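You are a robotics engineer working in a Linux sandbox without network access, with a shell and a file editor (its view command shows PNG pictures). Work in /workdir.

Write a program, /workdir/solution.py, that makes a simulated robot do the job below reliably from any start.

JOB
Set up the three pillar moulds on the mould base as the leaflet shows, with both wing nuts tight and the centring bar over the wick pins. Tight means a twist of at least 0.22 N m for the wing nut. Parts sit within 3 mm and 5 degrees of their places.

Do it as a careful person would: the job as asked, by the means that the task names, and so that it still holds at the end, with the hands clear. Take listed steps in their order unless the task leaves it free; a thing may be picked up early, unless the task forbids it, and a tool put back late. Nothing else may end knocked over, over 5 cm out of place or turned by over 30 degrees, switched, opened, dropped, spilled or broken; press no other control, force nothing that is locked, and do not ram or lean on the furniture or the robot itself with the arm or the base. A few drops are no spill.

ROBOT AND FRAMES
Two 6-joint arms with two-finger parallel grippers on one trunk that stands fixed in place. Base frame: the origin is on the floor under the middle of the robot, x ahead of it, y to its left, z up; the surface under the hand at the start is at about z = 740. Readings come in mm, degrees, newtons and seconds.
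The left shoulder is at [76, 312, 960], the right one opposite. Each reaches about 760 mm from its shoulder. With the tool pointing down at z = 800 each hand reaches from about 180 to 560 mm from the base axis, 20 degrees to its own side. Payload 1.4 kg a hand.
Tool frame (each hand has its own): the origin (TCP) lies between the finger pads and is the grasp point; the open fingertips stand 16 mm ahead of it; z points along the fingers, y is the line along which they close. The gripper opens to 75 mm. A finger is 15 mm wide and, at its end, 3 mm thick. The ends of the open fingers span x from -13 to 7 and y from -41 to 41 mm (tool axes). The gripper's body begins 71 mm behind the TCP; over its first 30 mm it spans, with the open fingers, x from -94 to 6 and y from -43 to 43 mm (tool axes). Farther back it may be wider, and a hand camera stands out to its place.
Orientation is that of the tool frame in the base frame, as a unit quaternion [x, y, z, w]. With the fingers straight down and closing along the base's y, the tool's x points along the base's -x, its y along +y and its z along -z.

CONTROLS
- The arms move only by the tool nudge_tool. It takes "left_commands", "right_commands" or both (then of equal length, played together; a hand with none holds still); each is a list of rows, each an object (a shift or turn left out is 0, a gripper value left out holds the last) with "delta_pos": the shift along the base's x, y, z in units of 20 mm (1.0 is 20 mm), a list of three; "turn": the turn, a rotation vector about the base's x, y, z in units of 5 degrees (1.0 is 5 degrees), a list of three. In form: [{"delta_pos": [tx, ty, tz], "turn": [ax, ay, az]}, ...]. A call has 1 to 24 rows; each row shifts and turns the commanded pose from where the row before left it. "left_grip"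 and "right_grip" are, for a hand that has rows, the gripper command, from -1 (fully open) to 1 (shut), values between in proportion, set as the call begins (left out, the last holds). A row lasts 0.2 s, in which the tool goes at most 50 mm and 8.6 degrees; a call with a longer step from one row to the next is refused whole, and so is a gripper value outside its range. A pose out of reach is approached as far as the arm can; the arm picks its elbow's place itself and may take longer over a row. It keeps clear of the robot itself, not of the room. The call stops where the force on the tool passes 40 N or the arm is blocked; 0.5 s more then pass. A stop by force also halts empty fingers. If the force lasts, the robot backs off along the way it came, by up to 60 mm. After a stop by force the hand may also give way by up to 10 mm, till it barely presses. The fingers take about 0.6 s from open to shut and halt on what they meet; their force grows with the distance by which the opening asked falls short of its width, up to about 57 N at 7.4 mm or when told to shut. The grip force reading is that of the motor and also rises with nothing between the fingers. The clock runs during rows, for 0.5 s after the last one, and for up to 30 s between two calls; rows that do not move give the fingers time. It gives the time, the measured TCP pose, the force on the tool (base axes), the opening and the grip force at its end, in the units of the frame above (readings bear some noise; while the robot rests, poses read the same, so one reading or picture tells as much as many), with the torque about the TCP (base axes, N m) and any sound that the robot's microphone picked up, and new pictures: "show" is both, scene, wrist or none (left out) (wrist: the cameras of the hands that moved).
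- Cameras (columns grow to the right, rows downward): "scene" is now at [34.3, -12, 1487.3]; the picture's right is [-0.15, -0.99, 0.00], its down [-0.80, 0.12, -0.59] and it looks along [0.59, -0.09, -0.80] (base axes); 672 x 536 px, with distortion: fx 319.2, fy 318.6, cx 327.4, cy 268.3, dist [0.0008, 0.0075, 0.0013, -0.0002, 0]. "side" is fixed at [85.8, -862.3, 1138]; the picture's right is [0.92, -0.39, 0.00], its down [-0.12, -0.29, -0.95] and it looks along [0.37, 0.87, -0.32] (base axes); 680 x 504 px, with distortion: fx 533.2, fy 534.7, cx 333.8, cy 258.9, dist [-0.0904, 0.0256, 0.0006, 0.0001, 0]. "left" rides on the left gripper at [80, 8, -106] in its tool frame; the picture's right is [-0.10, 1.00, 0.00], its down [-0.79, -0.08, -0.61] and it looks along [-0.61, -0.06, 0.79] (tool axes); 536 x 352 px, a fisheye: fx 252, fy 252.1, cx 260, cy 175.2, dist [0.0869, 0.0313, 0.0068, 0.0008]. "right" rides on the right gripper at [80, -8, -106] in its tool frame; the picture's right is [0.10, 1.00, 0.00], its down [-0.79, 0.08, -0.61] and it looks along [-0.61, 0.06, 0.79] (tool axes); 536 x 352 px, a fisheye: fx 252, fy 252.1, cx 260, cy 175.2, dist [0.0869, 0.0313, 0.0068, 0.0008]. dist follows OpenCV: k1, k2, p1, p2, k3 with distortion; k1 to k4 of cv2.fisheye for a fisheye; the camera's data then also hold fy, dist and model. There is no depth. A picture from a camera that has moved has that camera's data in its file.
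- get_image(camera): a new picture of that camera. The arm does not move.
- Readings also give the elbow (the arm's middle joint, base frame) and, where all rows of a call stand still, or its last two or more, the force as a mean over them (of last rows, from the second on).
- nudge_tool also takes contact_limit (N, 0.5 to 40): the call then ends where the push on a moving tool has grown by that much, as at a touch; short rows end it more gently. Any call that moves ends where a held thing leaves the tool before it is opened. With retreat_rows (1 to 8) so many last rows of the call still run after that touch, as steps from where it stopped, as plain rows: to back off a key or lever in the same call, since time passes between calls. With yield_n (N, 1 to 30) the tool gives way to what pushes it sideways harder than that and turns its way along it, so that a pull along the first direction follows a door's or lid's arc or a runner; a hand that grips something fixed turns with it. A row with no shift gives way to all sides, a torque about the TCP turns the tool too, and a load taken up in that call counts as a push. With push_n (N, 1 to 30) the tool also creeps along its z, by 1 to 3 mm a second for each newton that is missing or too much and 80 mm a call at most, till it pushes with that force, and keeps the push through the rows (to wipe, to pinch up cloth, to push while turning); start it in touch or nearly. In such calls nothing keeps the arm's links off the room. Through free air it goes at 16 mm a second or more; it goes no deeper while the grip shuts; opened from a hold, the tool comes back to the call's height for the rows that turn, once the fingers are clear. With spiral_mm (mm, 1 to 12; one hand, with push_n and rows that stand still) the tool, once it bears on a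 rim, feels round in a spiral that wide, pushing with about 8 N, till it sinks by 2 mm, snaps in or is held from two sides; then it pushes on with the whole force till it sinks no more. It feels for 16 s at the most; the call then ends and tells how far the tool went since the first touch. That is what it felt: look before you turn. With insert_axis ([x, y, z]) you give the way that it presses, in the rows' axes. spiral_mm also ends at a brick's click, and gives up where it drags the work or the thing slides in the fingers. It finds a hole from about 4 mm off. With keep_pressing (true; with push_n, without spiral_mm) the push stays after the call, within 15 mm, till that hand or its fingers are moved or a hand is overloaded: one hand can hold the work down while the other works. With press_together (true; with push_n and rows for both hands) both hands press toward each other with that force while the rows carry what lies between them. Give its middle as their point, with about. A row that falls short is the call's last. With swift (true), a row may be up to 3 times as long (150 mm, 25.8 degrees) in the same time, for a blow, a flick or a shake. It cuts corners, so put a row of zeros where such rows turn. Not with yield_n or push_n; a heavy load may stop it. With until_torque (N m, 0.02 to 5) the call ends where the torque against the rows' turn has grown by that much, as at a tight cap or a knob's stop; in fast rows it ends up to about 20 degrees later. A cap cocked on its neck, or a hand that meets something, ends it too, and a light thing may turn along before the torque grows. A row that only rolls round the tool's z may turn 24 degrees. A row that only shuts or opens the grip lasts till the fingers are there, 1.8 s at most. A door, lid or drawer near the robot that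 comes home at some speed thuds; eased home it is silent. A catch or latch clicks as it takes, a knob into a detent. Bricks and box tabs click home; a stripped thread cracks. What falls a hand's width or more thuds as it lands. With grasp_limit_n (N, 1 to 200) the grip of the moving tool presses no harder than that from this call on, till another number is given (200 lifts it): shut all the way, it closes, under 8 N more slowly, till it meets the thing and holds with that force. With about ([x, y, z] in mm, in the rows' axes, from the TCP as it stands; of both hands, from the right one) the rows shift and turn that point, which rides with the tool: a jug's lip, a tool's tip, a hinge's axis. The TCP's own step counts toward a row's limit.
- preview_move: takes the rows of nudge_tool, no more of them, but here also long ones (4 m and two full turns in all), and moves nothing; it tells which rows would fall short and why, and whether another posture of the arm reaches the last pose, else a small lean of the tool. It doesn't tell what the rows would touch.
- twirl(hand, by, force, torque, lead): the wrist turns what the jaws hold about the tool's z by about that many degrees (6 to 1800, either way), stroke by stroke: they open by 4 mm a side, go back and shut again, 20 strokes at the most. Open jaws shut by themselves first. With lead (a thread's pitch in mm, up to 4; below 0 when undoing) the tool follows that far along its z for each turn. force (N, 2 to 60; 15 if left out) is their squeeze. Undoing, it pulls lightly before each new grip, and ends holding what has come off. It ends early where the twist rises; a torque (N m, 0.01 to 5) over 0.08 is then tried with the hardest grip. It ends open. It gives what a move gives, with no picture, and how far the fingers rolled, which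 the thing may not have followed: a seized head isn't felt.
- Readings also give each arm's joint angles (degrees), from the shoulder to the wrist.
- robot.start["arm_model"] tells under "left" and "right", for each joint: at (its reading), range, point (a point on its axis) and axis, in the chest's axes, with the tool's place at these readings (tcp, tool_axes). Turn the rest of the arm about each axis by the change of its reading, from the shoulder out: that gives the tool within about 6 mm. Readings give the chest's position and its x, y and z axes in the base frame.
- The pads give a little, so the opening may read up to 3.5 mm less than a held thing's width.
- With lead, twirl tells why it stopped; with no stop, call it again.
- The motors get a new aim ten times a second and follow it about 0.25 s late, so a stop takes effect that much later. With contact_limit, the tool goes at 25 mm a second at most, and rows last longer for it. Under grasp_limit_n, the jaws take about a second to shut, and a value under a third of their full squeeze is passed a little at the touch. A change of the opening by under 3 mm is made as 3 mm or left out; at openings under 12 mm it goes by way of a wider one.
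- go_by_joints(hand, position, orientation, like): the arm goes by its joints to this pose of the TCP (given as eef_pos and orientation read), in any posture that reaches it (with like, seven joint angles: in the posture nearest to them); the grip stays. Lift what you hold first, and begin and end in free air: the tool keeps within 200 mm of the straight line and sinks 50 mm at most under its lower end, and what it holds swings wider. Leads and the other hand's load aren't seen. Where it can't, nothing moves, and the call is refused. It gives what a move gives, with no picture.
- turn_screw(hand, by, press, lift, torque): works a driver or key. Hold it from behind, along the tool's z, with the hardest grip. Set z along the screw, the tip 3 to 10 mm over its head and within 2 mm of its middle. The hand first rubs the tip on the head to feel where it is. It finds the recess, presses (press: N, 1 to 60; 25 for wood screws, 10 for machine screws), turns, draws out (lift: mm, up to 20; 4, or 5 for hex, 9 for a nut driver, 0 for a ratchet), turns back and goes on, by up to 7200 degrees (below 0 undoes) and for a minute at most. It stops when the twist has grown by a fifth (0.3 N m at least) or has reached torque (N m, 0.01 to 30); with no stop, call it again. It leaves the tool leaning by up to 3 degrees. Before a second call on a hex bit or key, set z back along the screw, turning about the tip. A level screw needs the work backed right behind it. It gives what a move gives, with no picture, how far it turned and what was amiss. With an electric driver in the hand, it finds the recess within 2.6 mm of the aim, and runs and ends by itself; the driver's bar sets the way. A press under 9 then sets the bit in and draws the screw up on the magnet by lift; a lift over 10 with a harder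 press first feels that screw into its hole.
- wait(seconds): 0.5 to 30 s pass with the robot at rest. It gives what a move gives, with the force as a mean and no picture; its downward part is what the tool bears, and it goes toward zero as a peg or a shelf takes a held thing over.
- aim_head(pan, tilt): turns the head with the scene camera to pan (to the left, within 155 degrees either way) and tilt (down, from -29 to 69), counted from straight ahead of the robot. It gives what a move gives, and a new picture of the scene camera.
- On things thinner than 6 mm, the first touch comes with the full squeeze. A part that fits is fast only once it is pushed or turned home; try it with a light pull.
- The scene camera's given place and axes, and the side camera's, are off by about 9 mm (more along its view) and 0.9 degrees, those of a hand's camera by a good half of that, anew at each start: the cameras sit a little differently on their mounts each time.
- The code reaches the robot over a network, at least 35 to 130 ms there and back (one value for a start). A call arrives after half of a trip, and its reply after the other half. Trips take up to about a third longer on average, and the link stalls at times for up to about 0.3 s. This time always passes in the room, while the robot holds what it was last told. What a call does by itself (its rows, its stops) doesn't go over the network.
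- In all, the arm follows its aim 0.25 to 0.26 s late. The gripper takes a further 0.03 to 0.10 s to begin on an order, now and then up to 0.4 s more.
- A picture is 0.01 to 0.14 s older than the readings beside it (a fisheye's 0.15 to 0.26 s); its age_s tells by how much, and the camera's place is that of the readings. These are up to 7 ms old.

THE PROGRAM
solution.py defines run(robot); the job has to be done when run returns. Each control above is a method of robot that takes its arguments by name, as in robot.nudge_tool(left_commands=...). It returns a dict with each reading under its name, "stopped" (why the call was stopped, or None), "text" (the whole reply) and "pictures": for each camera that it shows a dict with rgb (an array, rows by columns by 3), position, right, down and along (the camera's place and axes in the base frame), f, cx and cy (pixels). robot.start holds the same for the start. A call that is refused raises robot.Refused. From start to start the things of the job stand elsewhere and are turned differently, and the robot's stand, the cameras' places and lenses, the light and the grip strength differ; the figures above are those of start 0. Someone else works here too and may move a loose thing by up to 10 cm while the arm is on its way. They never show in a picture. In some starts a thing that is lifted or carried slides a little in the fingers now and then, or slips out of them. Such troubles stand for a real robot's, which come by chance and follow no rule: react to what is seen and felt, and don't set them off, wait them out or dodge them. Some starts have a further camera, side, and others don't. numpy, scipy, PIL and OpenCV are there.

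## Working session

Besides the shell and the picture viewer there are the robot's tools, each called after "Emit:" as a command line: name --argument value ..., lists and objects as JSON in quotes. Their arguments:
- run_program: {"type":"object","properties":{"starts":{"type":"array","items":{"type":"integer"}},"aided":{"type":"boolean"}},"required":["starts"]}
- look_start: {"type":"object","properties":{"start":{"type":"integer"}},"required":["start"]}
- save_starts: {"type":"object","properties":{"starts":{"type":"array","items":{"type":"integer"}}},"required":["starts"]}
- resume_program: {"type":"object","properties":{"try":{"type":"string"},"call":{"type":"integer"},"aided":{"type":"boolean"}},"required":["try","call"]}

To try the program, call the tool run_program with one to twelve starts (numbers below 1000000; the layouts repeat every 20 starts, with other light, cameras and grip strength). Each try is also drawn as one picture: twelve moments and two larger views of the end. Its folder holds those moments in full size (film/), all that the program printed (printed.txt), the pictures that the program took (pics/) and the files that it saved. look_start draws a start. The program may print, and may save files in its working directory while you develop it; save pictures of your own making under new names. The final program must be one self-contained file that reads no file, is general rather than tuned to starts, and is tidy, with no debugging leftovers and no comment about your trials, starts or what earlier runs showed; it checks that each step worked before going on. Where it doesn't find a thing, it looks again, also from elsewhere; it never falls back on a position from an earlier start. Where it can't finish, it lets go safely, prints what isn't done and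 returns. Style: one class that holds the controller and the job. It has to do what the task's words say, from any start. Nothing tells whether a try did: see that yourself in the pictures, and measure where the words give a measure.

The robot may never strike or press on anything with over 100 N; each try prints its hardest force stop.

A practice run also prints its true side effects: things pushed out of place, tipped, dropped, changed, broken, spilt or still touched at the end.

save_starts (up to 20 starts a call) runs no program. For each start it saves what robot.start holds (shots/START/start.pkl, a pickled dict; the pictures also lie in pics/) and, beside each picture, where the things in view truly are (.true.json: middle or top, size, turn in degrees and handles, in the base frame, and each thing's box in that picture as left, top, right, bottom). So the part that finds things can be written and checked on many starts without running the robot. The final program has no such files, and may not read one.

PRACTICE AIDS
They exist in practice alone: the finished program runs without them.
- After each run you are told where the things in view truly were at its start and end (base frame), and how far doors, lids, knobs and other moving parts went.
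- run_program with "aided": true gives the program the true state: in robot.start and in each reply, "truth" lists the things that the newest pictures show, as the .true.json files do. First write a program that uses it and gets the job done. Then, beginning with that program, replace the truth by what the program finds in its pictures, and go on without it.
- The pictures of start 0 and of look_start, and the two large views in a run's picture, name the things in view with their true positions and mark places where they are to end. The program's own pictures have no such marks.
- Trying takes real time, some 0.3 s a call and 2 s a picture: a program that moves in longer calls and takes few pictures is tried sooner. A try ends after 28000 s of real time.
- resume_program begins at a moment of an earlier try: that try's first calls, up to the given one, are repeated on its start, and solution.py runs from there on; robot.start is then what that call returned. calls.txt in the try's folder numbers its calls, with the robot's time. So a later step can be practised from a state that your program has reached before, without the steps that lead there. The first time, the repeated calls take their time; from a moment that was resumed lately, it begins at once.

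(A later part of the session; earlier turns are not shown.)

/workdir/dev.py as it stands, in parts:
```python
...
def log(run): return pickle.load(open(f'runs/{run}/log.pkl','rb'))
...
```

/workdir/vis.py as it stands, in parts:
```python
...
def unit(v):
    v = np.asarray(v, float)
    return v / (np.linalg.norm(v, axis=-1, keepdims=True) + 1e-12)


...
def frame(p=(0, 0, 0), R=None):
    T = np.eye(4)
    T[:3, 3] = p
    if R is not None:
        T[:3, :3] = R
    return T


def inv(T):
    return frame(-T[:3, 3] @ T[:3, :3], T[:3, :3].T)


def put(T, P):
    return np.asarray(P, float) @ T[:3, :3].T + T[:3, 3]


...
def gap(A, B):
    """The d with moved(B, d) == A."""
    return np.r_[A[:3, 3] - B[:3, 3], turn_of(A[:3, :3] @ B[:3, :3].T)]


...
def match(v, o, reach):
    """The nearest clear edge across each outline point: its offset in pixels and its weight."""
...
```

View /workdir/start0/pics/000_scene.png

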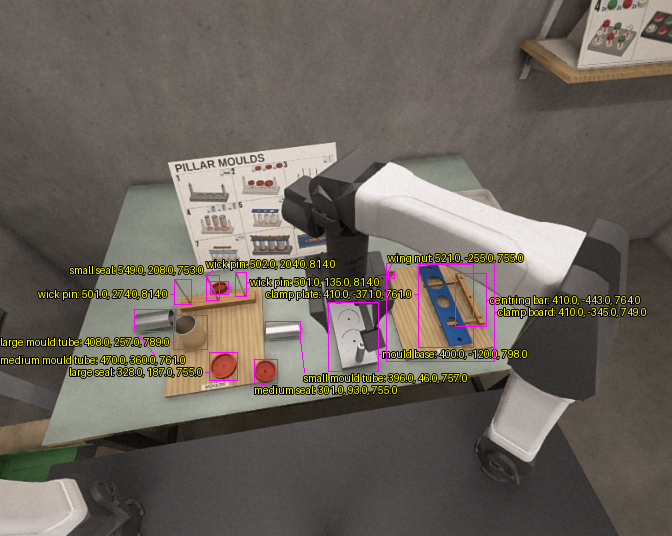

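```bash
cd /workdir; cat > t_list2.py <<'E'
import re,ast
cur=None;L={}
for l in open('layouts.txt'):
    if l.startswith('=='): cur=int(l.split()[2]); L[cur]=[]; continue
    m=re.match(r'\s+(.+?)\s+(\[.*?\]) (\[.*?\]|None) yaw (\S+) tilt (\S+)',l)
    L[cur].append((m[1],ast.literal_eval(m[2]),m[4],m[5]))
ab={'centring bar':'bar','clamp plate':'pl','large mould tube':'TL','medium mould tube':'TM','small mould tube':'TS','large seal':'sL','medium seal':'sM','small seal':'sS','mould base':'BASE','wick pin':'p','wing nut':'n'}
for k,v in L.items():
    s=''
    for n,c,y,t in v:
        if n in ab:
            s+=' %s(%d,%d'%(ab[n],c[0],c[1])
            if ab[n] in('BASE','bar') or (float(t)>2 and ab[n][0]=='T'): s+=' y%d'%float(y)
            if float(t)>2: s+=' t%d'%float(t)
            s+=')'
    print(k,s)
E
python t_list2.py; python - <<'E'
import pickle,numpy as np
s=pickle.load(open('/workdir/shots/0/start.pkl','rb'))
print(s.keys())
for h in('right','left'):
  for k,v in s['arm_model'][h].items(): print(h,k,v)
E
```

```text
0  bar(410,-443 y-1) pl(410,-371) TL(408,257) sL(328,187) TM(470,360 y-179 t90) sM(301,93 t22) BASE(400,-120 y-178) TS(396,46 y-2 t90) sS(549,208 t19) p(501,135) p(501,274) p(502,204) n(423,-222 t92) n(521,-255 t116)
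1  bar(390,-549 y-169) pl(410,-421) TL(474,181) sL(311,246) TM(381,174) sM(338,63) BASE(382,-100 y148) TS(485,94) sS(303,169 t19) p(530,248) p(534,178) p(537,109) n(311,-320 t116) n(401,-361 t116)
2  bar(463,-561 y87 t4) pl(463,-415) TL(528,168) sL(417,268) TM(526,252) sM(486,59) BASE(405,-63 y175) TS(410,168) sS(604,41 t20) p(562,82) p(571,151) p(579,220) n(405,-272 t80) n(538,-348 t116)
3  bar(516,-635 y30) pl(510,-471) TL(571,123) sL(387,195) TM(553,270 y-3 t90) sM(478,5) BASE(484,-177 y148) TS(481,79) sS(423,101) p(607,179) p(612,109) p(616,40) n(396,-319 t116) n(456,-396 t116)
4  bar(357,-512 y20 t13) pl(410,-421) TL(405,136) sL(351,247) TM(453,256) sM(274,54 t14) BASE(435,-111 y39) TS(324,-6 y0 t90) sS(289,154) p(503,228) p(506,158) p(508,89) n(313,-278 t87) n(402,-328 t116)
5  bar(419,-509 y-107 t4) pl(410,-371) TL(290,210) sL(353,329 t12) TM(462,263) sM(407,88 t21) BASE(396,-34 y171) TS(582,165 y180 t53) sS(269,131 t16) p(503,129) p(506,199) p(507,269) n(393,-303 t116) n(558,-260)
6  bar(480,-490 y34 t6) pl(494,-367) TL(560,218) sL(388,251) TM(514,302) sM(456,126) BASE(517,-85 y100) TS(532,152) sS(383,153 t18) p(599,289) p(609,220) p(617,151) n(367,-249 t137) n(377,-303 t116)
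7  bar(404,-539 y94 t5) pl(360,-421) TL(367,195) sL(281,152) TM(376,334 y176 t90) sM(498,91 t17) BASE(376,-114 y-149) TS(279,-17 y-180 t90) sS(497,216 t21) p(451,85) p(451,154) p(451,224) n(287,-341 t116) n(406,-290 t116)
8  bar(271,-585 y-167) pl(360,-471) TL(363,126) sL(300,201) TM(307,48) sM(230,33 t20) BASE(353,-206 y178) TS(393,194) sS(502,138 t18) p(452,185) p(453,115) p(454,46) n(296,-332 t74) n(396,-360 t116)
9  bar(420,-662 y105 t7) pl(460,-521) TL(459,57) sL(367,164) TM(483,161) sM(355,-60 t20) BASE(441,-280 y-178) TS(578,214 y-7 t90) sS(323,9 t21) p(551,-15) p(552,54) p(552,124) n(319,-454 t135) n(367,-390 t137)
10  bar(448,-604 y153) pl(510,-471) TL(698,77 y87 t90) sL(368,105 t13) TM(466,272 y-177 t90) sM(366,184 t14) BASE(478,-157 y-70) TS(480,94) sS(447,160) p(601,35) p(601,104) p(601,174) n(493,-350 t116) n(614,-534 t116)
11  bar(366,-447 y-178 t8) pl(460,-371) TL(477,162) sL(370,275) TM(447,45 y-177 t90) sM(342,80 t14) BASE(427,-111 y159) TS(647,216 y-88 t90) sS(605,146 t15) p(550,135) p(552,204) p(552,274) n(404,-253 t116) n(555,-282 t116)
12  bar(420,-614 y-161) pl(460,-471) TL(474,103) sL(364,193) TM(665,138 y103 t90) sM(331,67) BASE(482,-173 y16) TS(414,108) sS(448,230 t16) p(548,30) p(553,99) p(557,169) n(372,-347 t116) n(604,-365 t95)
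13  bar(309,-486 y28 t7) pl(360,-371) TL(359,156) sL(238,299) TM(399,291) sM(244,215) BASE(326,-75 y59) TS(551,276 y93 t90) sS(311,320) p(450,307) p(454,238) p(457,168) n(259,-278 t116) n(429,-224 t138)
14  bar(364,-527 y-143 t7) pl(410,-421) TL(408,157) sL(334,258) TM(601,177 y94 t90) sM(276,79 t20) BASE(395,-113 y-30) TS(464,62) sS(289,155) p(501,85) p(501,154) p(501,224) n(356,-306 t116) n(493,-313 t116)
15  bar(496,-546 y115 t5) pl(460,-421) TL(414,81) sL(386,257) TM(457,258) sM(319,37 t15) BASE(455,-118 y-29) TS(591,332 y166 t90) sS(596,97 t23) p(551,85) p(551,154) p(551,224) n(383,-347 t116) n(540,-337 t116)
16  bar(346,-445 y25) pl(410,-321) TL(605,313 y85 t90) sL(305,370 t17) TM(407,193) sM(276,147 t20) BASE(351,-32 y103) TS(458,410 y-177 t90) sS(276,212 t25) p(501,185) p(501,254) p(501,324) n(483,-175 t119) n(491,-243 t116)
17  bar(415,-473 y-131) pl(460,-321) TL(351,84 y-9 t90) sL(387,314) TM(465,272) sM(605,178 t16) BASE(481,-36 y20) TS(503,196) sS(387,225) p(551,316) p(553,247) p(555,177) n(353,-214 t116) n(407,-190 t95)
18  bar(382,-444 y-126 t5) pl(410,-321) TL(353,157) sL(424,287) TM(419,428 y-172 t90) sM(273,322 t14) BASE(412,-57 y168) TS(449,191) sS(319,255) p(509,343) p(518,273) p(527,205) n(442,-174 t91) n(522,-253 t116)
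19  bar(351,-372 y43 t7) pl(405,-267) TL(278,433 y54 t12) sL(452,402) TM(588,331 y-96 t90) sM(420,251) BASE(441,77 y8) TS(590,264 y-89 t90) sS(434,323) p(500,235) p(502,304) p(502,374) n(335,-142 t116) n(491,-201 t116)
dict_keys(['stopped', 'text', 'time', 'left_eef_pos', 'left_orientation', 'left_force', 'left_ft_torque', 'left_opening', 'left_gripper_force', 'left_joint angles', 'left_elbow', 'right_eef_pos', 'right_orientation', 'right_force', 'right_ft_torque', 'right_opening', 'right_gripper_force', 'right_joint angles', 'right_elbow', 'chest position', 'chest axes', 'head pan, tilt', 'pictures', 'arm_model'])
right at [42.37, 13.87, 0.0, 81.44, 84.59, 90.1, 42.21]
right range [[-148.0, 173.0], [-88.0, 118.0], [0.0, 0.0], [2.0, 175.0], [-88.0, 88.0], [2.0, 178.0], [-118.0, 118.0]]
right point [[60.0, -300.0, -40.9], [74.8, -286.5, 0.0], [74.8, -286.5, 0.0], [121.5, -243.9, 256.3], [305.9, -75.7, 293.4], [335.2, -49.0, 219.4], [306.1, -75.6, 184.1]]
right axis [[0.0, 0.0, 1.0], [-0.6739, 0.7388, 0.0], [0.0, 0.0, 0.0], [-0.6739, 0.7388, 0.0], [-0.6739, 0.7388, 0.0], [-0.7388, -0.6739, -0.0017], [0.0024, -0.0001, -1.0]]
right slides [False, False, False, False, False, False, False]
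right tcp [262.4, -75.8, 53.0]
right tool_axes [[-1.0, -0.0028, -0.0024], [-0.0028, 1.0, -0.0001], [0.0024, -0.0001, -1.0]]
left at [-37.21, 4.85, 0.0, 92.39, 82.16, 90.7, -37.08]
left range [[-148.0, 173.0], [-88.0, 118.0], [0.0, 0.0], [2.0, 175.0], [-88.0, 88.0], [2.0, 178.0], [-118.0, 118.0]]
left point [[60.0, 300.0, -40.9], [75.9, 312.1, 0.0], [75.9, 312.1, 0.0], [93.7, 325.6, 263.1], [293.3, 477.1, 291.7], [325.4, 501.5, 218.1], [294.0, 478.2, 182.4]]
left axis [[0.0, 0.0, -1.0], [-0.6047, 0.7964, 0.0], [0.0, 0.0, 0.0], [-0.6047, 0.7964, 0.0], [-0.6047, 0.7964, 0.0], [0.7964, 0.6047, 0.0104], [-0.0009, -0.016, 0.9999]]
left slides [False, False, False, False, False, False, False]
left tcp [250.1, 480.2, 51.4]
left tool_axes [[-1.0, -0.0023, -0.001], [-0.0024, 0.9999, 0.016], [0.0009, 0.016, -0.9999]]
```

```bash
cd /workdir; python t4.py; python - <<'E'
import pickle
L=pickle.load(open('/workdir/runs/003_start18/log.pkl','rb'))
e=L[3]
for e in L[1:4]:
    print(e[0],{k:v for k,v in e[2].items() if k not in('pictures','truth')})
    for k,p in e[2].get('pictures',{}).items(): print(k,{a:b for a,b in p.items() if a!='rgb'})
E
ls runs
```

```text
003_start18 mount rms [2.04 2.32 1.32 0.56 0.49 0.53] base [0.95 1.   1.88]
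003_start18 off rms [0.72 1.03 0.98 0.27 0.2  0.51] base [ 0.89 -0.42  0.63]
   mount [ 3.97 -0.84 17.73 -0.44  0.6  -0.36] off [ 0.68 -0.13  0.85 -1.22  1.27  0.51]
   mount [ 1.32 -1.13  6.99 -0.41  0.64 -0.72] off [ 0.13 -0.68  1.52 -1.83 -1.07 -0.86]
003_start18 off+sag rms [0.7  0.99 0.74 0.21 0.19 0.48] base [ 0.32 -0.24  0.64]
003_start18 off+sag+play rms [0.63 0.7  0.67 0.18 0.18 0.31] base [ 0.4  -0.22  0.69]
003_start18 off+sag+play+gplay rms [0.63 0.69 0.67 0.18 0.17 0.31] base [ 0.42 -0.22  0.7 ]
   mount [ 2.14 -2.91 19.63 -0.35  1.12 -1.02] off [ 0.71 -0.61  1.18 -1.09  1.24  1.29] 
     sag [ 0.    0.09 -0.33  0.86  1.4   0.92] play [-0.13 -0.01  0.07  0.05 -0.05 -0.33] g [ 0.   -0.61  1.18  0.16 -0.03 -0.04]
   mount [ 1.67 -3.02  9.73 -0.21  0.52 -0.53] off [ 0.18 -1.48  1.25 -1.5  -0.99 -0.45] 
     sag [-0.    0.16 -0.19  0.73  1.69  0.72] play [-0.11 -0.11 -0.11 -0.12 -0.   -0.59] g [-0.   -1.48  1.25 -0.14  0.07  0.1 ]
raw [[ 15.09  -3.47 -12.61  -1.26  -1.75   0.53]
 [  9.99   1.21 -16.87  -1.08  -1.68  -0.05]
 [ 13.46   5.44 -13.39  -1.09  -1.49  -0.12]
 [  0.29  16.78 -14.39  -0.45  -1.18   0.14]
 [ 10.75   6.3  -17.35  -0.25  -1.57  -0.19]
 [  2.3    0.89  -5.81  -1.22  -0.37  -1.04]
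 [ -4.68  -7.84  -9.47  -2.21   0.18  -0.16]
 [ -1.11   0.47  -4.92  -1.09  -0.46  -0.72]]
003_start5 mount rms [1.86 1.85 1.35 0.66 0.81 0.35] base [ 2.22 -0.35 -2.56]
003_start5 off rms [0.69 0.84 0.85 0.22 0.2  0.24] base [-0.45 -0.28 -0.71]
   mount [ 1.36 -0.28 -1.59  0.26  0.53  0.46] off [-0.81  0.23  0.48  0.02 -1.88 -0.22]
   mount [ -1.58  -5.74 -12.92   0.61   0.04   0.11] off [ 0.29 -0.1   1.22 -1.12  1.06  0.82]
003_start5 off+sag rms [0.65 0.78 0.82 0.18 0.15 0.23] base [-0.07 -0.16 -0.66]
003_start5 off+sag+play rms [0.51 0.48 0.77 0.17 0.14 0.16] base [ 0.09 -0.11 -0.69]
003_start5 off+sag+play+gplay rms [0.51 0.48 0.77 0.16 0.14 0.16] base [ 0.1  -0.11 -0.68]
   mount [ 0.33 -1.17 -1.24  0.28  0.8   0.11] off [-0.88  0.01 -0.61  0.05 -1.89  0.13] 
     sag [ 0.    0.04  0.23  0.42 -0.23  1.16] play [-0.15 -0.06  0.04  0.05 -0.08 -0.15] g [-0.    0.01 -0.61  0.13  0.07  0.1 ]
   mount [ -1.04  -7.39 -10.05   0.8   -0.09   0.19] off [ 0.28  0.01  2.72 -1.04  1.15  1.04] 
     sag [ 0.   -0.03 -0.84  1.66  1.86 -0.22] play [-0.1  -0.08 -0.09  0.02 -0.04 -0.21] g [-0.    0.01  2.72 -0.   -0.03 -0.85]
raw [[ -2.13  -1.4   -3.87   1.09   1.58   0.92]
 [  0.34   2.01   1.96   2.2    1.38   0.23]
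 [ -3.78   0.42   0.29   1.61   1.33   1.1 ]
 [ -5.31  -1.59  -4.14   0.77   2.22   0.98]
 [ -2.11   0.61  -0.79   1.92   1.88  -0.36]
 [-13.7    2.3    2.58   1.03  -0.25   0.87]
 [ -0.49  16.12   0.4    1.46  -0.7    1.58]
 [-14.87   1.97   0.93   0.92  -0.38   1.12]]
nudge_tool {'stopped': None, 'text': "time: 3.0\nleft_eef_pos: [236.6, 487.7, 1012.2]\nleft_orientation: [-0.002, 1.0, 0.007, 0.0]\nleft_force: [0.8, 0.1, 0.2]\nleft_ft_torque: [-0.01, -0.02, 0.04]\nleft_opening: 74.9\nleft_gripper_force: 0.1\nleft_joint angles: [-40.1, 3.7, 0.0, 93.4, 82.4, 90.6, -39.8]\nleft_elbow: [88.1, 323.9, 1223.1]\nright_eef_pos: [310.7, -7.3, 906.5]\nright_orientation: [0.479, 0.864, 0.115, 0.107]\nright_force: [1.5, 2.2, 1.0]\nright_ft_torque: [-0.04, 0.04, 0.05]\nright_opening: 74.9\nright_gripper_force: 0.0\nright_joint angles: [46.8, 10.6, 0.0, 111.9, 41.5, 98.6, 103.6]\nright_elbow: [107.0, -249.9, 1220.1]\nright joints allow a turn about the tool's z of: [10.0, -230.0]\nchest position: [-0.1, -0.0, 960.2]\nchest axes: [[1.0, 0.0, 0.0], [0.0, 1.0, 0.0], [0.0, 0.0, 1.0]]\nhead pan, tilt: [-4.3, 56.0]", 'time': 3.0, 'left_eef_pos': [236.6, 487.7, 1012.2], 'left_orientation': [-0.002, 1.0, 0.007, 0.0], 'left_force': [0.8, 0.1, 0.2], 'left_ft_torque': [-0.01, -0.02, 0.04], 'left_opening': 74.9, 'left_gripper_force': 0.1, 'left_joint angles': [-40.1, 3.7, 0.0, 93.4, 82.4, 90.6, -39.8], 'left_elbow': [88.1, 323.9, 1223.1], 'right_eef_pos': [310.7, -7.3, 906.5], 'right_orientation': [0.479, 0.864, 0.115, 0.107], 'right_force': [1.5, 2.2, 1.0], 'right_ft_torque': [-0.04, 0.04, 0.05], 'right_opening': 74.9, 'right_gripper_force': 0.0, 'right_joint angles': [46.8, 10.6, 0.0, 111.9, 41.5, 98.6, 103.6], 'right_elbow': [107.0, -249.9, 1220.1], "right joints allow a turn about the tool's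 z of": [10.0, -230.0], 'chest position': [-0.1, -0.0, 960.2], 'chest axes': [[1.0, 0.0, 0.0], [0.0, 1.0, 0.0], [0.0, 0.0, 1.0]], 'head pan, tilt': [-4.3, 56.0]}
get_image {'stopped': None, 'text': 'taken', 'taken': ''}
right {'position': array([232.5,  45.5, 999.4]), 'right': array([0.7476, 0.5954, 0.2941]), 'down': array([ 0.2894, -0.6907,  0.6627]), 'along': array([ 0.5977, -0.4103, -0.6887]), 'f': 252.0, 'cx': 260.0, 'cy': 175.2, 'fy': 252.1, 'dist': array([0.0869, 0.0313, 0.0068, 0.0008]), 'model': 'fisheye', 'age_s': 0.206}
nudge_tool {'stopped': None, 'text': "time: 6.0\nleft_eef_pos: [236.7, 487.6, 1012.2]\nleft_orientation: [-0.002, 1.0, 0.007, 0.0]\nleft_force: [0.5, 0.1, 0.2]\nleft_ft_torque: [0.02, -0.04, 0.0]\nleft_opening: 74.9\nleft_gripper_force: 0.1\nleft_joint angles: [-40.0, 3.7, 0.0, 93.4, 82.4, 90.6, -39.8]\nleft_elbow: [88.1, 323.9, 1223.1]\nright_eef_pos: [353.7, -13.1, 897.2]\nright_orientation: [0.496, 0.866, 0.036, 0.04]\nright_force: [-0.3, 0.3, 0.3]\nright_ft_torque: [0.02, 0.03, 0.02]\nright_opening: 74.9\nright_gripper_force: 0.0\nright_joint angles: [39.4, 25.6, 0.0, 92.1, 56.7, 92.8, 98.8]\nright_elbow: [163.1, -215.1, 1198.2]\nright joints allow a turn about the tool's z of: [10.0, -220.0]\nchest position: [-0.1, -0.0, 960.2]\nchest axes: [[1.0, 0.0, 0.0], [0.0, 1.0, 0.0], [0.0, 0.0, 1.0]]\nhead pan, tilt: [-4.3, 56.0]", 'time': 6.0, 'left_eef_pos': [236.7, 487.6, 1012.2], 'left_orientation': [-0.002, 1.0, 0.007, 0.0], 'left_force': [0.5, 0.1, 0.2], 'left_ft_torque': [0.02, -0.04, 0.0], 'left_opening': 74.9, 'left_gripper_force': 0.1, 'left_joint angles': [-40.0, 3.7, 0.0, 93.4, 82.4, 90.6, -39.8], 'left_elbow': [88.1, 323.9, 1223.1], 'right_eef_pos': [353.7, -13.1, 897.2], 'right_orientation': [0.496, 0.866, 0.036, 0.04], 'right_force':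 [-0.3, 0.3, 0.3], 'right_ft_torque': [0.02, 0.03, 0.02], 'right_opening': 74.9, 'right_gripper_force': 0.0, 'right_joint angles': [39.4, 25.6, 0.0, 92.1, 56.7, 92.8, 98.8], 'right_elbow': [163.1, -215.1, 1198.2], "right joints allow a turn about the tool's z of": [10.0, -220.0], 'chest position': [-0.1, -0.0, 960.2], 'chest axes': [[1.0, 0.0, 0.0], [0.0, 1.0, 0.0], [0.0, 0.0, 1.0]], 'head pan, tilt': [-4.3, 56.0]}
002_start0
003_start18
003_start5
004_start5
005_start5
006_start0
```

```bash
cd /workdir; mkdir -p src; cat > src/kin.py <<'E'
from vis import *
#--
JOINTS = [0, 1, 3, 4, 5, 6]


def spin(axis, degrees):
    """Rotation matrices about one axis for an array of angles."""
    K = np.cross(np.eye(3), axis)
    a = np.radians(degrees)[..., None, None]
    return np.eye(3) + np.sin(a) * K + (1 - np.cos(a)) * (K @ K)


def angle(axis, a, b):
    """The angle from a to b about the axis, in degrees."""
    return np.degrees(np.arctan2(np.cross(a, b) @ axis, (a * b).sum(-1) - (a @ axis) * (b @ axis)))


def wrap(degrees, period=360):
    return (degrees + period / 2) % period - period / 2


def reading(reply, side):
    return frame(reply[side + '_eef_pos'], Rotation.from_quat(reply[side + '_orientation']).as_matrix())


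def make_arm(start, side):
    model = start['arm_model'][side]
    chest = frame(start['chest position'], np.array(start['chest axes']).T)
    arm = Bag(side=side, at=np.array(model['at'])[JOINTS], limits=np.array(model['range'])[JOINTS],
              points=put(chest, model['point'])[JOINTS], axes=unit(model['axis'])[JOINTS] @ chest[:3, :3].T,
              home=chest @ frame(model['tcp'], Rotation.from_matrix(np.array(model['tool_axes']).T).as_matrix()))
    arm.wrist = arm.points[5] + arm.axes[5] * ((arm.points[4] - arm.points[5]) @ arm.axes[5])
    return arm


def links(arm, q):
    """How far each of the six links has moved from its place in the arm's model; q may be an array of postures."""
    q = np.asarray(q, float)
    out = np.zeros((6,) + q.shape[:-1] + (4, 4))
    out[..., 3, 3] = 1
    for i, (point, axis) in enumerate(zip(arm.points, arm.axes)):
        R = spin(axis, q[..., i] - arm.at[i])
        out[i, ..., :3, :3], out[i, ..., :3, 3] = R, point - R @ point
        if i:
            out[i] = out[i - 1] @ out[i]
    return out


def forward(arm, q):
    return links(arm, q)[5] @ arm.home


def inverse(arm, T):
    """The elbow-up joint angles for one or many tool poses; NaN where the arm is too short."""
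    up, pitch, _, _, swing, roll = arm.axes
    foot, shoulder, elbow, forearm = arm.points[:4]

    def apply(R, v):
        return (R @ v[..., None])[..., 0]
    G = T @ inv(arm.home)
    wrist = G[..., :3, :3] @ arm.wrist + G[..., :3, 3] - foot
    outward = np.cross(up, pitch) * np.sign(np.cross(up, pitch) @ (arm.wrist - foot))
    q1 = angle(up, outward, wrist)
    R = spin(up, -q1) @ G[..., :3, :3]
    lean = angle(pitch, roll, R @ roll)
    R = spin(pitch, -lean) @ R
    q5 = angle(swing, roll, R @ roll)
    q6 = angle(roll, swing, spin(swing, -q5) @ R @ swing)
    span = apply(spin(up, -q1), wrist) + foot - spin(pitch, lean) @ (arm.wrist - forearm) - shoulder
    upper, lower = elbow - shoulder, forearm - elbow
    a, b = np.linalg.norm(upper), np.linalg.norm(lower)
    cos = ((span * span).sum(-1) - a * a - b * b) / (2 * a * b)
    bend = angle(pitch, upper, lower)
    q3 = np.sign(bend) * np.degrees(np.arccos(np.where(abs(cos) < 1, cos, np.nan))) - bend
    q2 = angle(pitch, upper + spin(pitch, q3) @ lower, span)
    middle = arm.limits.mean(1)
    return middle + wrap(arm.at + np.stack([q1, q2, q3, lean - q2 - q3, q5, q6], -1) - middle)


def jacobian(arm, q):
    """The tool's shift (mm) and turn (degrees) for a degree of each joint."""
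    L = links(arm, q)
    axes = np.einsum('ijk,ik->ij', L[:, :3, :3], arm.axes)
    points = np.einsum('ijk,ik->ij', L[:, :3, :3], arm.points) + L[:, :3, 3]
    return np.c_[np.radians(np.cross(axes, (L[5] @ arm.home)[:3, 3] - points)), axes].T
E
cat > t8.py <<'E'
import sys; sys.path.insert(0,'src')
from kin import *
from dev import *
import time
np.set_printoptions(precision=2,suppress=True,linewidth=170)
st=pickle.load(open('shots/3/start.pkl','rb'))
for s in('left','right'):
    a=make_arm(st,s)
    q=np.random.uniform([-60,0,20,-80,40,-118],[60,90,130,80,140,118],(3000,6))
    T=forward(a,q); t=time.time(); q2=inverse(a,T); print(time.time()-t,np.nanpercentile(abs(q2-q),[50,90,99],axis=0),np.isnan(q2).any(1).mean())
    print(np.array([gap(x,y) for x,y in zip(forward(a,q2[:4]),T[:4])]))
    print(inverse(a,reading(st,s)),st[s+'_joint angles'])
for run in('003_start5','004_start5'):
  L=log(run); a=make_arm(L[0][2],'right'); prev=None
  for e in L[1:60]:
    if e[0]=='nudge_tool' and 'right_commands' in e[1]:
        qc=inverse(a,frame(*e[3]['right'])); qr=inverse(a,reading(e[2],'right'))
        if prev is not None: print(qr.round(0),qc-prev,qc-qr)
        prev=qc
E
python t8.py | cut -c1-170 | head -90
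```

```text
0.003953456878662109 [[0.01 0.   0.   0.   0.   0.01]
 [0.01 0.   0.   0.01 0.01 0.01]
 [0.02 0.01 0.02 0.02 0.02 0.02]] 0.0
[[-0.   -0.05  0.   -0.    0.    0.  ]
 [-0.04 -0.03  0.    0.    0.   -0.  ]
 [ 0.01 -0.05  0.   -0.    0.    0.  ]
 [-0.02 -0.05 -0.    0.    0.   -0.  ]]
[-28.86   5.04  92.31  82.06  90.59 -28.66] [-28.8, 5.1, 0.0, 92.2, 82.1, 90.7, -28.6]
0.003470182418823242 [[0.   0.01 0.01 0.   0.   0.  ]
 [0.   0.02 0.03 0.02 0.   0.  ]
 [0.01 0.05 0.09 0.05 0.01 0.01]] 0.0003333333333333333
[[-0.01 -0.02  0.02 -0.   -0.    0.  ]
 [ 0.01 -0.02 -0.01 -0.    0.    0.  ]
 [ 0.02 -0.03 -0.01 -0.    0.    0.  ]
 [ 0.   -0.01  0.04  0.   -0.    0.  ]]
[-37.3    4.02  93.03  82.63  90.62 -36.93] [-37.3, 4.1, 0.0, 93.0, 82.7, 90.6, -37.0]
[43. 26. 92. 57. 92. 99.] [ -7.89  14.98 -20.49  15.94  -6.82  -4.95] [-0.08  0.67 -0.62  0.3  -0.13 -0.17]
[33. 29. 84. 66. 79. 22.] [ -9.7    2.43  -6.89   8.74 -13.04 -77.13] [-0.07  0.15 -0.02  0.27 -0.2  -0.5 ]
[30. 20. 98. 54. 78. -8.] [ -3.4   -9.11  14.15 -12.71  -1.57 -30.33] [-0.03 -0.5   0.47 -0.46 -0.18 -0.31]
[ 30.   9. 120.  25.  76.  89.] [  0.39 -10.83  22.43 -28.69  -2.52  98.14] [ 0.04 -0.46  0.55 -0.65 -0.4   0.37]
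[29. 27. 89. 56. 79. 82.] [ -1.36  18.07 -31.65  31.88   3.62  -7.75] [-0.12  0.36 -0.35  0.17  0.01 -0.37]
[38. 44. 61. 79. 93. 85.] [  9.74  17.86 -28.55  22.85  14.42   2.68] [ 0.23  0.4  -0.34  0.14  0.39  0.08]
[ 42.  15. 107.  45. 101. -92.] [   3.68  -29.69   47.13  -34.72    7.56 -177.02] [ 0.09 -0.3   0.18 -0.2   0.19 -0.22]
[ 38.  12. 113.  41.  88. -92.] [ -4.07  -3.98   5.38  -4.02 -13.23  -0.12] [-0.03 -0.49  0.29 -0.07 -0.13 -0.18]
[37. 42. 61. 79. 88. 58.] [ -1.69  31.2  -52.76  38.59   0.62 151.35] [-0.24  0.54 -0.64  0.7   0.17  0.4 ]
[ 33.  11. 113.  36.  80.  67.] [ -3.55 -31.34  53.11 -43.82  -8.47   8.38] [-0.26 -0.51  0.31 -0.27 -0.37  0.2 ]
[36. 27. 89. 54. 88. 74.] [  3.33  16.29 -25.31  19.5    7.9    6.33] [ 0.05  0.52 -1.    1.05  0.08  0.04]
[ 36.   5. 125.  24.  87.  90.] [  0.02 -22.38  37.53 -31.71  -0.45  16.69] [ 0.01 -0.6   0.45 -0.37 -0.08 -0.02]
[ 43.  42.  64.  76. 101.  41.] [  6.93  38.24 -62.73  53.54  14.54 -49.71] [ 0.21  0.73 -1.04  0.87  0.36 -0.2 ]
[ 40.  33.  81.  63.  86. -38.] [ -3.87 -10.41  18.05 -13.48 -16.32 -78.53] [-0.11 -0.39 -0.06  0.06 -0.2  -0.4 ]
[ 37.  13. 108.  46.  87. -24.] [ -3.13 -20.19  27.04 -17.73   1.45  13.91] [-0.26 -0.51  0.31 -0.16  0.09  0.17]
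[ 34.  12. 110.  42.  88. -71.] [ -2.73  -0.75   2.09  -3.4    1.51 -46.99] [-0.2  -0.24 -0.05  0.09  0.21 -0.5 ]
[42. 32. 80. 68. 97. 17.] [  8.29  21.13 -30.76  25.81   8.9   88.23] [ 0.2   0.43 -0.62  0.38  0.34  0.06]
[ 32.  33.  80.  67.  84. -40.] [-10.     0.61   0.48  -0.58 -13.17 -57.36] [-0.06  0.32 -0.36  0.15 -0.   -0.35]
[30. 26. 91. 60. 79. 86.] [ -1.72  -7.79  11.87  -7.74  -5.12 126.88] [-0.03 -0.54  0.25 -0.17 -0.15  0.48]
[35. 33. 79. 69. 87. 43.] [  4.88   7.32 -12.87   9.38   8.31 -44.19] [ 0.03  0.38 -0.47  0.53 -0.1  -0.72]
[ 29.  33.  80.  65.  83. -60.] [  -6.1    -0.3     1.34   -4.38   -4.3  -103.38] [-0.03 -0.    0.13  0.14 -0.07 -0.5 ]
[31. 33. 79. 67. 83. 90.] [  2.63   0.76  -1.8    3.05   0.39 151.03] [ 0.16  0.2  -0.34  0.37 -0.05  0.35]
[ 34.  15. 106.  48.  88.  38.] [  2.93 -18.93  28.23 -20.45   4.71 -52.55] [ 0.28 -0.53  0.45 -0.25  0.16 -0.36]
[ 34.  15. 106.  47.  88.  38.] [0. 0. 0. 0. 0. 0.] [ 0.17 -0.45  0.31 -0.1   0.08 -0.35]
[ 34.  15. 106.  47.  88.  38.] [0. 0. 0. 0. 0. 0.] [ 0.03 -0.28  0.14 -0.11  0.07 -0.25]
[ 34.  15. 107.  47.  88.  38.] [0. 0. 0. 0. 0. 0.] [ 0.07 -0.23 -0.07  0.15  0.   -0.32]
[ 34.  15. 107.  47.  88.  38.] [0. 0. 0. 0. 0. 0.] [ 0.12 -0.15 -0.21  0.3  -0.04 -0.16]
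[ -6.   3. 107.  70.  90.  -6.] [-40.56 -11.47  -0.53  23.67   1.96 -43.59] [-0.06  0.56 -0.72  0.47  0.26  0.06]
[ 41.  38.  65.  77.  90. -38.] [  7.46  -0.79   1.29  -0.51   0.   -72.54] [-0.06 -0.67  0.71 -0.39  0.01 -0.77]
[16. 33. 86. 62. 90. 44.] [-25.06  -5.45  20.02 -14.57  -0.    83.95] [-0.15 -0.48  0.36 -0.14  0.02  0.37]
[16. 32. 86. 62. 90. 45.] [-0.  0. -0.  0. -0. -0.] [ 0.02  0.1  -0.09 -0.15  0.21 -0.27]
[16. 32. 86. 62. 90. 45.] [-0.    0.08 -0.07 -0.09  0.08 -0.22] [-0.14  0.16 -0.22  0.03 -0.08 -0.32]
[16. 32. 86. 62. 90. 45.] [-0.08 -0.08  0.09 -0.01 -0.08 -0.06] [-0.05 -0.11  0.21 -0.27  0.06 -0.07]
[16. 32. 86. 62. 90. 45.] [-0.   -0.08  0.09 -0.09  0.08  0.18] [-0.04  0.   -0.11  0.05  0.02 -0.24]
[16. 32. 86. 62. 90. 45.] [ 0.08  0.08 -0.15  0.15 -0.   -0.14] [ 0.11 -0.11  0.11 -0.17  0.14  0.05]
[25. 43. 65. 72. 90. 12.] [  9.59  10.87 -20.45   9.65  -0.08 -32.94] [ 0.07  0.03  0.18 -0.11 -0.04 -0.6 ]
[25. 43. 65. 72. 90. 12.] [-0.  0. -0.  0. -0.  0.] [ 0.03 -0.33  0.56 -0.42  0.18 -0.18]
[25. 43. 66. 72. 90. 12.] [-0.02 -0.27  0.5  -0.38  0.16 -0.14] [ 0.06 -0.16  0.5  -0.39  0.12 -0.05]
[25. 43. 66. 72. 90. 12.] [ 0.06  0.13  0.02  0.02 -0.08  0.1 ] [ 0.05 -0.28  0.51 -0.37  0.01 -0.02]
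[25. 43. 66. 72. 90. 12.] [ 0.06 -0.03 -0.06  0.02 -0.08  0.02] [ 0.29 -0.33  0.37 -0.41  0.22  0.06]
[25. 43. 65. 72. 90. 11.] [ 0.14 -0.11 -0.14  0.02  0.08  0.02] [ 0.14 -0.11  0.38 -0.34  0.12  0.13]
[23. 34. 80. 66. 90. 53.] [-2.52 -9.   14.11 -4.79 -0.08 41.34] [-0.08 -0.18 -0.07  0.02 -0.11  0.32]
[23. 34. 80. 66. 90. 53.] [-0.  0. -0.  0. -0. -0.] [ 0.03  0.08 -0.15 -0.02  0.07 -0.15]
[23. 34. 80. 66. 90. 53.] [ 0.    0.05 -0.06  0.01  0.08 -0.12] [0.07 0.01 0.05 0.03 0.01 0.24]
[23. 34. 80. 67. 90. 53.] [ 0.08 -0.03  0.18 -0.07 -0.08  0.2 ] [ 0.01 -0.16  0.4  -0.24  0.07 -0.06]
[23. 34. 80. 66. 90. 53.] [-0.08 -0.11  0.1   0.01  0.08 -0.12] [ 0.05 -0.16  0.18  0.   -0.01  0.04]
[23. 33. 80. 67. 90. 53.] [ 0.   -0.11 -0.06  0.09 -0.    0.04] [-0.03  0.02  0.33 -0.34  0.08 -0.11]
[14. 35. 78. 67. 90. 33.] [ -9.69   1.82  -2.39   0.56  -0.08 -20.06] [-0.17  0.26 -0.13  0.29 -0.18 -0.3 ]
[13. 35. 77. 67. 90. 33.] [ 0. -0.  0. -0. -0.  0.] [ 0.15 -0.17  0.35 -0.13  0.1   0.16]
[13. 35. 78. 67. 90. 33.] [ 0.11 -0.16  0.33 -0.09 -0.    0.01] [ 0.08 -0.14  0.2  -0.05  0.15  0.11]
[13. 35. 78. 67. 90. 33.] [-0.05 -0.   -0.07  0.07  0.08  0.01] [ 0.    0.17  0.01  0.05 -0.12  0.09]
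[13. 35. 78. 67. 90. 33.] [-0.05  0.24 -0.15  0.07 -0.16  0.09] [-0.    0.09 -0.05  0.09 -0.04 -0.02]
[13. 35. 78. 67. 90. 33.] [ 0.03 -0.   -0.07 -0.01 -0.   -0.07] [-0.02 -0.08  0.13 -0.11  0.01  0.  ]
[20. 39. 73. 68. 90. 25.] [ 6.46  4.57 -5.7   0.98  0.08 -8.37] [ 0.31  0.78 -0.86  0.31  0.27 -0.32]
[20. 40. 71. 68. 90. 25.] [-0. -0.  0. -0. -0.  0.] [ 0.09 -0.28  0.55 -0.33  0.15  0.03]
[20. 40. 72. 68. 90. 24.] [ 0.1  -0.21  0.44 -0.31  0.08 -0.01] [ 0.23 -0.26  0.55 -0.37  0.08  0.17]
[20. 40. 72. 68. 90. 24.] [ 0.1  -0.05  0.12 -0.07  0.    0.15] [ 0.13 -0.14  0.47 -0.26  0.14  0.22]
[20. 40. 72. 68. 90. 25.] [-0.06  0.03  0.04  0.01  0.    0.07] [ 0.06 -0.06  0.66 -0.3   0.21  0.17]
[20. 40. 72. 68. 90. 25.] [-0.06  0.11  0.12  0.01  0.08 -0.09] [-0.02 -0.18  0.42 -0.19 -0.01  0.05]
[20. 24. 95. 61. 90. 12.] [  0.11 -16.32  23.22  -7.14  -0.16 -13.38] [ 0.06 -0.73  1.11 -0.27 -0.03 -0.51]
[20. 24. 96. 61. 90. 11.] [-0.  0. -0.  0. -0. -0.] [ 0.08 -0.18  0.22 -0.11  0.14  0.32]
[20. 24. 96. 61. 90. 11.] [ 0.1  -0.07  0.13 -0.06  0.08  0.24] [ 0.03 -0.24  0.4  -0.19 -0.03  0.06]
[20. 24. 96. 61. 90. 11.] [-0.06 -0.07  0.21 -0.06 -0.08 -0.16] [ 0.26 -0.21  0.42 -0.28  0.28  0.32]
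[20. 24. 96. 61. 90. 11.] [ 0.18 -0.07  0.05 -0.14  0.16  0.08] [ 0.16 -0.19  0.49 -0.47  0.19  0.12]
[20. 23. 96. 61. 90. 11.] [ 0.02  0.01  0.05 -0.06  0.    0.  ] [ 0.23 -0.11  0.35 -0.41  0.19  0.07]
[22. 34. 78. 67. 90. -6.] [  2.32  11.43 -19.08   7.71  -0.16 -17.66] [ 0.33  0.71 -0.69  0.45  0.05 -0.39]
[23. 35. 77. 68. 90. -6.] [ 0. -0.  0. -0.  0.  0.] [ 0.02 -0.07  0.47 -0.4   0.    0.13]
[23. 35. 77. 68. 90. -6.] [ 0.05 -0.02  0.35 -0.24  0.    0.18] [ 0.07 -0.25  0.63 -0.53  0.03  0.18]
[23. 35. 77. 68. 90. -6.] [ 0.05 -0.18  0.19 -0.16  0.08  0.02] [ 0.22 -0.09  0.7  -0.33  0.15  0.19]
[23. 35. 77. 68. 90. -6.] [ 0.13  0.06  0.19 -0.    0.    0.02] [ 0.24 -0.24  0.99 -0.69  0.21  0.35]
[23. 35. 78. 68. 90. -6.] [-0.03 -0.1   0.27 -0.24  0.08  0.02] [ 0.2  -0.18  0.67 -0.52  0.18  0.36]
[22. 37. 75. 68. 90. 28.] [-1.37  2.44 -3.1   0.58 -0.16 34.1 ] [-0.02  0.08  0.41 -0.33  0.06  0.57]
[21. 37. 74. 68. 90. 28.] [-0.  0. -0.  0. -0. -0.] [ 0.19 -0.19  0.8  -0.45  0.06  0.2 ]
[22. 37. 75. 68. 90. 28.] [ 0.15 -0.2   0.65 -0.37  0.08  0.21] [ 0.09 -0.16  0.44 -0.24 -0.02  0.05]
```

```bash
cd /workdir; cat > build.py <<'E'
import sys
out=[]
for f in sys.argv[1:]:
    t=open(f).read()
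    out.append((t.split('#--\n',1)[1] if '#--\n' in t else t).strip('\n'))
open('solution.py','w').write('\n\n\n'.join(out)+'\n')
E
cat > x1.py <<'E'
import pickle
class C:
    def __init__(s,robot):
        s.r=robot; s.now=robot.start; s.a=make_arm(robot.start,'right'); s.sent=reading(s.now,'right'); s.log=[]
    def q(s): return inverse(s.a,reading(s.now,'right'))
    def follow(s,Ts,tag='',**k):
        rows=[]
        for T in Ts:
            d=gap(T,s.sent); s.sent=T
            rows.append({'delta_pos':(d[:3]/20).tolist(),'turn':(d[3:]/5).tolist()})
        while rows:
            s.now=s.r.nudge_tool(right_commands=rows[:24],**k); rows=rows[24:]
        s.note(tag)
    def note(s,tag): s.log.append((tag,s.now['time'],inverse(s.a,s.sent),s.q(),s.now['right_force'],s.now['stopped'],s.sent,reading(s.now,'right')))
    def joints(s,q,n,tag=''):
        q0=inverse(s.a,s.sent); t=np.linspace(0,1,n+1)[1:,None]
        s.follow(forward(s.a,q0+(q-q0)*t),tag)
def run(robot):
    c=C(robot); rng=np.random.default_rng(0)
    q0=np.array([15,33,80,67,90,20.])
    c.joints(q0,12,'big')
    for i in range(4): c.now=robot.wait(seconds=1); c.note('wait')
    for i in range(3): c.follow([c.sent],'zero')
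    for q in (q0,np.array([25,50,62,50,90,-40.])):
        c.joints(q,12,'big')
        for sg in (1,-1):
            for i in range(14): q=q+sg*.15*np.array([1,1,-1,1,1,1]); c.joints(q,1,'step')
        for n in (1,3,6):
            for i in range(4):
                c.joints(q-1.5*np.array([1,1,-1,1,1,1]),2,'back'); c.joints(q,n,'fwd%d'%n)
    # stop semantics: press on the table
    T=frame([330,-235,770],np.diag([-1.,1,-1]))
    c.joints(inverse(c.a,frame([0,0,100])@T),12,'over'); c.follow([frame([0,0,z])@T for z in (75,50,25,10,0)],'down',right_grip=1.)
    for i in range(2):
        c.follow([frame([0,0,-2*z])@T for z in range(1,20)],'touch',contact_limit=6)
        print(c.now['text'][:200]); c.sent=reading(c.now,'right'); c.follow([c.sent]*2,'still'); c.follow([frame([0,0,3])@c.sent],'up3');c.follow([frame([0,0,3])@c.sent],'up3'); c.follow([T],'up')
    pickle.dump(c.log,open('log.pkl','wb'))
E
python build.py vis.py src/kin.py x1.py
```

```text
(no output)
```

Emit:
run_program --starts '[19]'

```text
start 19: the program ran to its end; ended at 138 s after 126 calls; force stops 0; side effects: none; picture: runs/007_start19/film.png
truly, at the start (base frame, mm): mould base middle [441.0, 77.0, 798.0], turned 8.0 degrees; small seal middle [434.0, 323.0, 755.0], turned 178.0 degrees; wick pin middle [502.0, 374.0, 814.0], turned -90.0 degrees; small mould tube middle [590.0, 264.0, 757.0], turned -89.0 degrees; medium seal middle [420.0, 251.0, 755.0], turned 172.0 degrees; wick pin middle [502.0, 304.0, 814.0], turned -90.0 degrees; medium mould tube middle [588.0, 331.0, 761.0], turned -96.0 degrees; large seal middle [452.0, 402.0, 755.0], turned -170.0 degrees; wick pin middle [500.0, 235.0, 814.0], turned -90.0 degrees; large mould tube middle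 [278.0, 433.0, 784.0], turned 54.0 degrees; clamp plate middle [405.0, -267.0, 761.0], turned 1.0 degrees; centring bar middle [351.0, -372.0, 753.0], turned 43.0 degrees; wing nut middle [335.0, -142.0, 755.0], turned -60.0 degrees; wing nut middle [491.0, -201.0, 755.0], turned 102.0 degrees; clamp board middle [405.0, -241.0, 749.0], turned -89.0 degrees; seal board middle [410.0, 305.0, 755.0], turned -90.0 degrees
truly, at the end (base frame, mm): mould base middle [441.0, 77.0, 798.0], turned 8.0 degrees; small seal middle [434.0, 323.0, 755.0], turned 178.0 degrees; wick pin middle [502.0, 374.0, 814.0], turned -90.0 degrees; small mould tube middle [590.0, 264.0, 757.0], turned -89.0 degrees; medium seal middle [420.0, 251.0, 755.0], turned 172.0 degrees; wick pin middle [502.0, 304.0, 814.0], turned -90.0 degrees; medium mould tube middle [588.0, 331.0, 761.0], turned -96.0 degrees; large seal middle [452.0, 402.0, 755.0], turned -170.0 degrees; wick pin middle [500.0, 235.0, 814.0], turned -90.0 degrees; large mould tube middle [278.0, 433.0, 784.0], turned 54.0 degrees; clamp plate middle [405.0, -267.0, 761.0], turned 1.0 degrees; centring bar middle [351.0, -372.0, 753.0], turned 43.0 degrees; wing nut middle [335.0, -142.0, 755.0], turned -60.0 degrees; wing nut middle [491.0, -201.0, 755.0], turned 102.0 degrees; clamp board middle [405.0, -241.0, 749.0], turned -89.0 degrees; seal board middle [410.0, 305.0, 755.0], turned -90.0 degrees
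time: 129.3
left_eef_pos: [263.7, 295.0, 1012.0]
left_orientation: [0.0, 1.0, 0.004, 0.0]
left_force: [0.2, -0.4, -0.2]
left_ft_torque: [-0.03, 0.02, 0.01]
left_opening: 74.9
left_gripper_force: 0.1
l
time: 134.8
left_eef_pos: [263.7, 295.0, 1012.0]
left_orientation: [0.0, 1.0, 0.004, 0.0]
left_force: [-0.3, -0.4, 1.0]
left_ft_torque: [0.01, -0.02, 0.03]
left_opening: 74.9
left_gripper_force: 0.2
l
```

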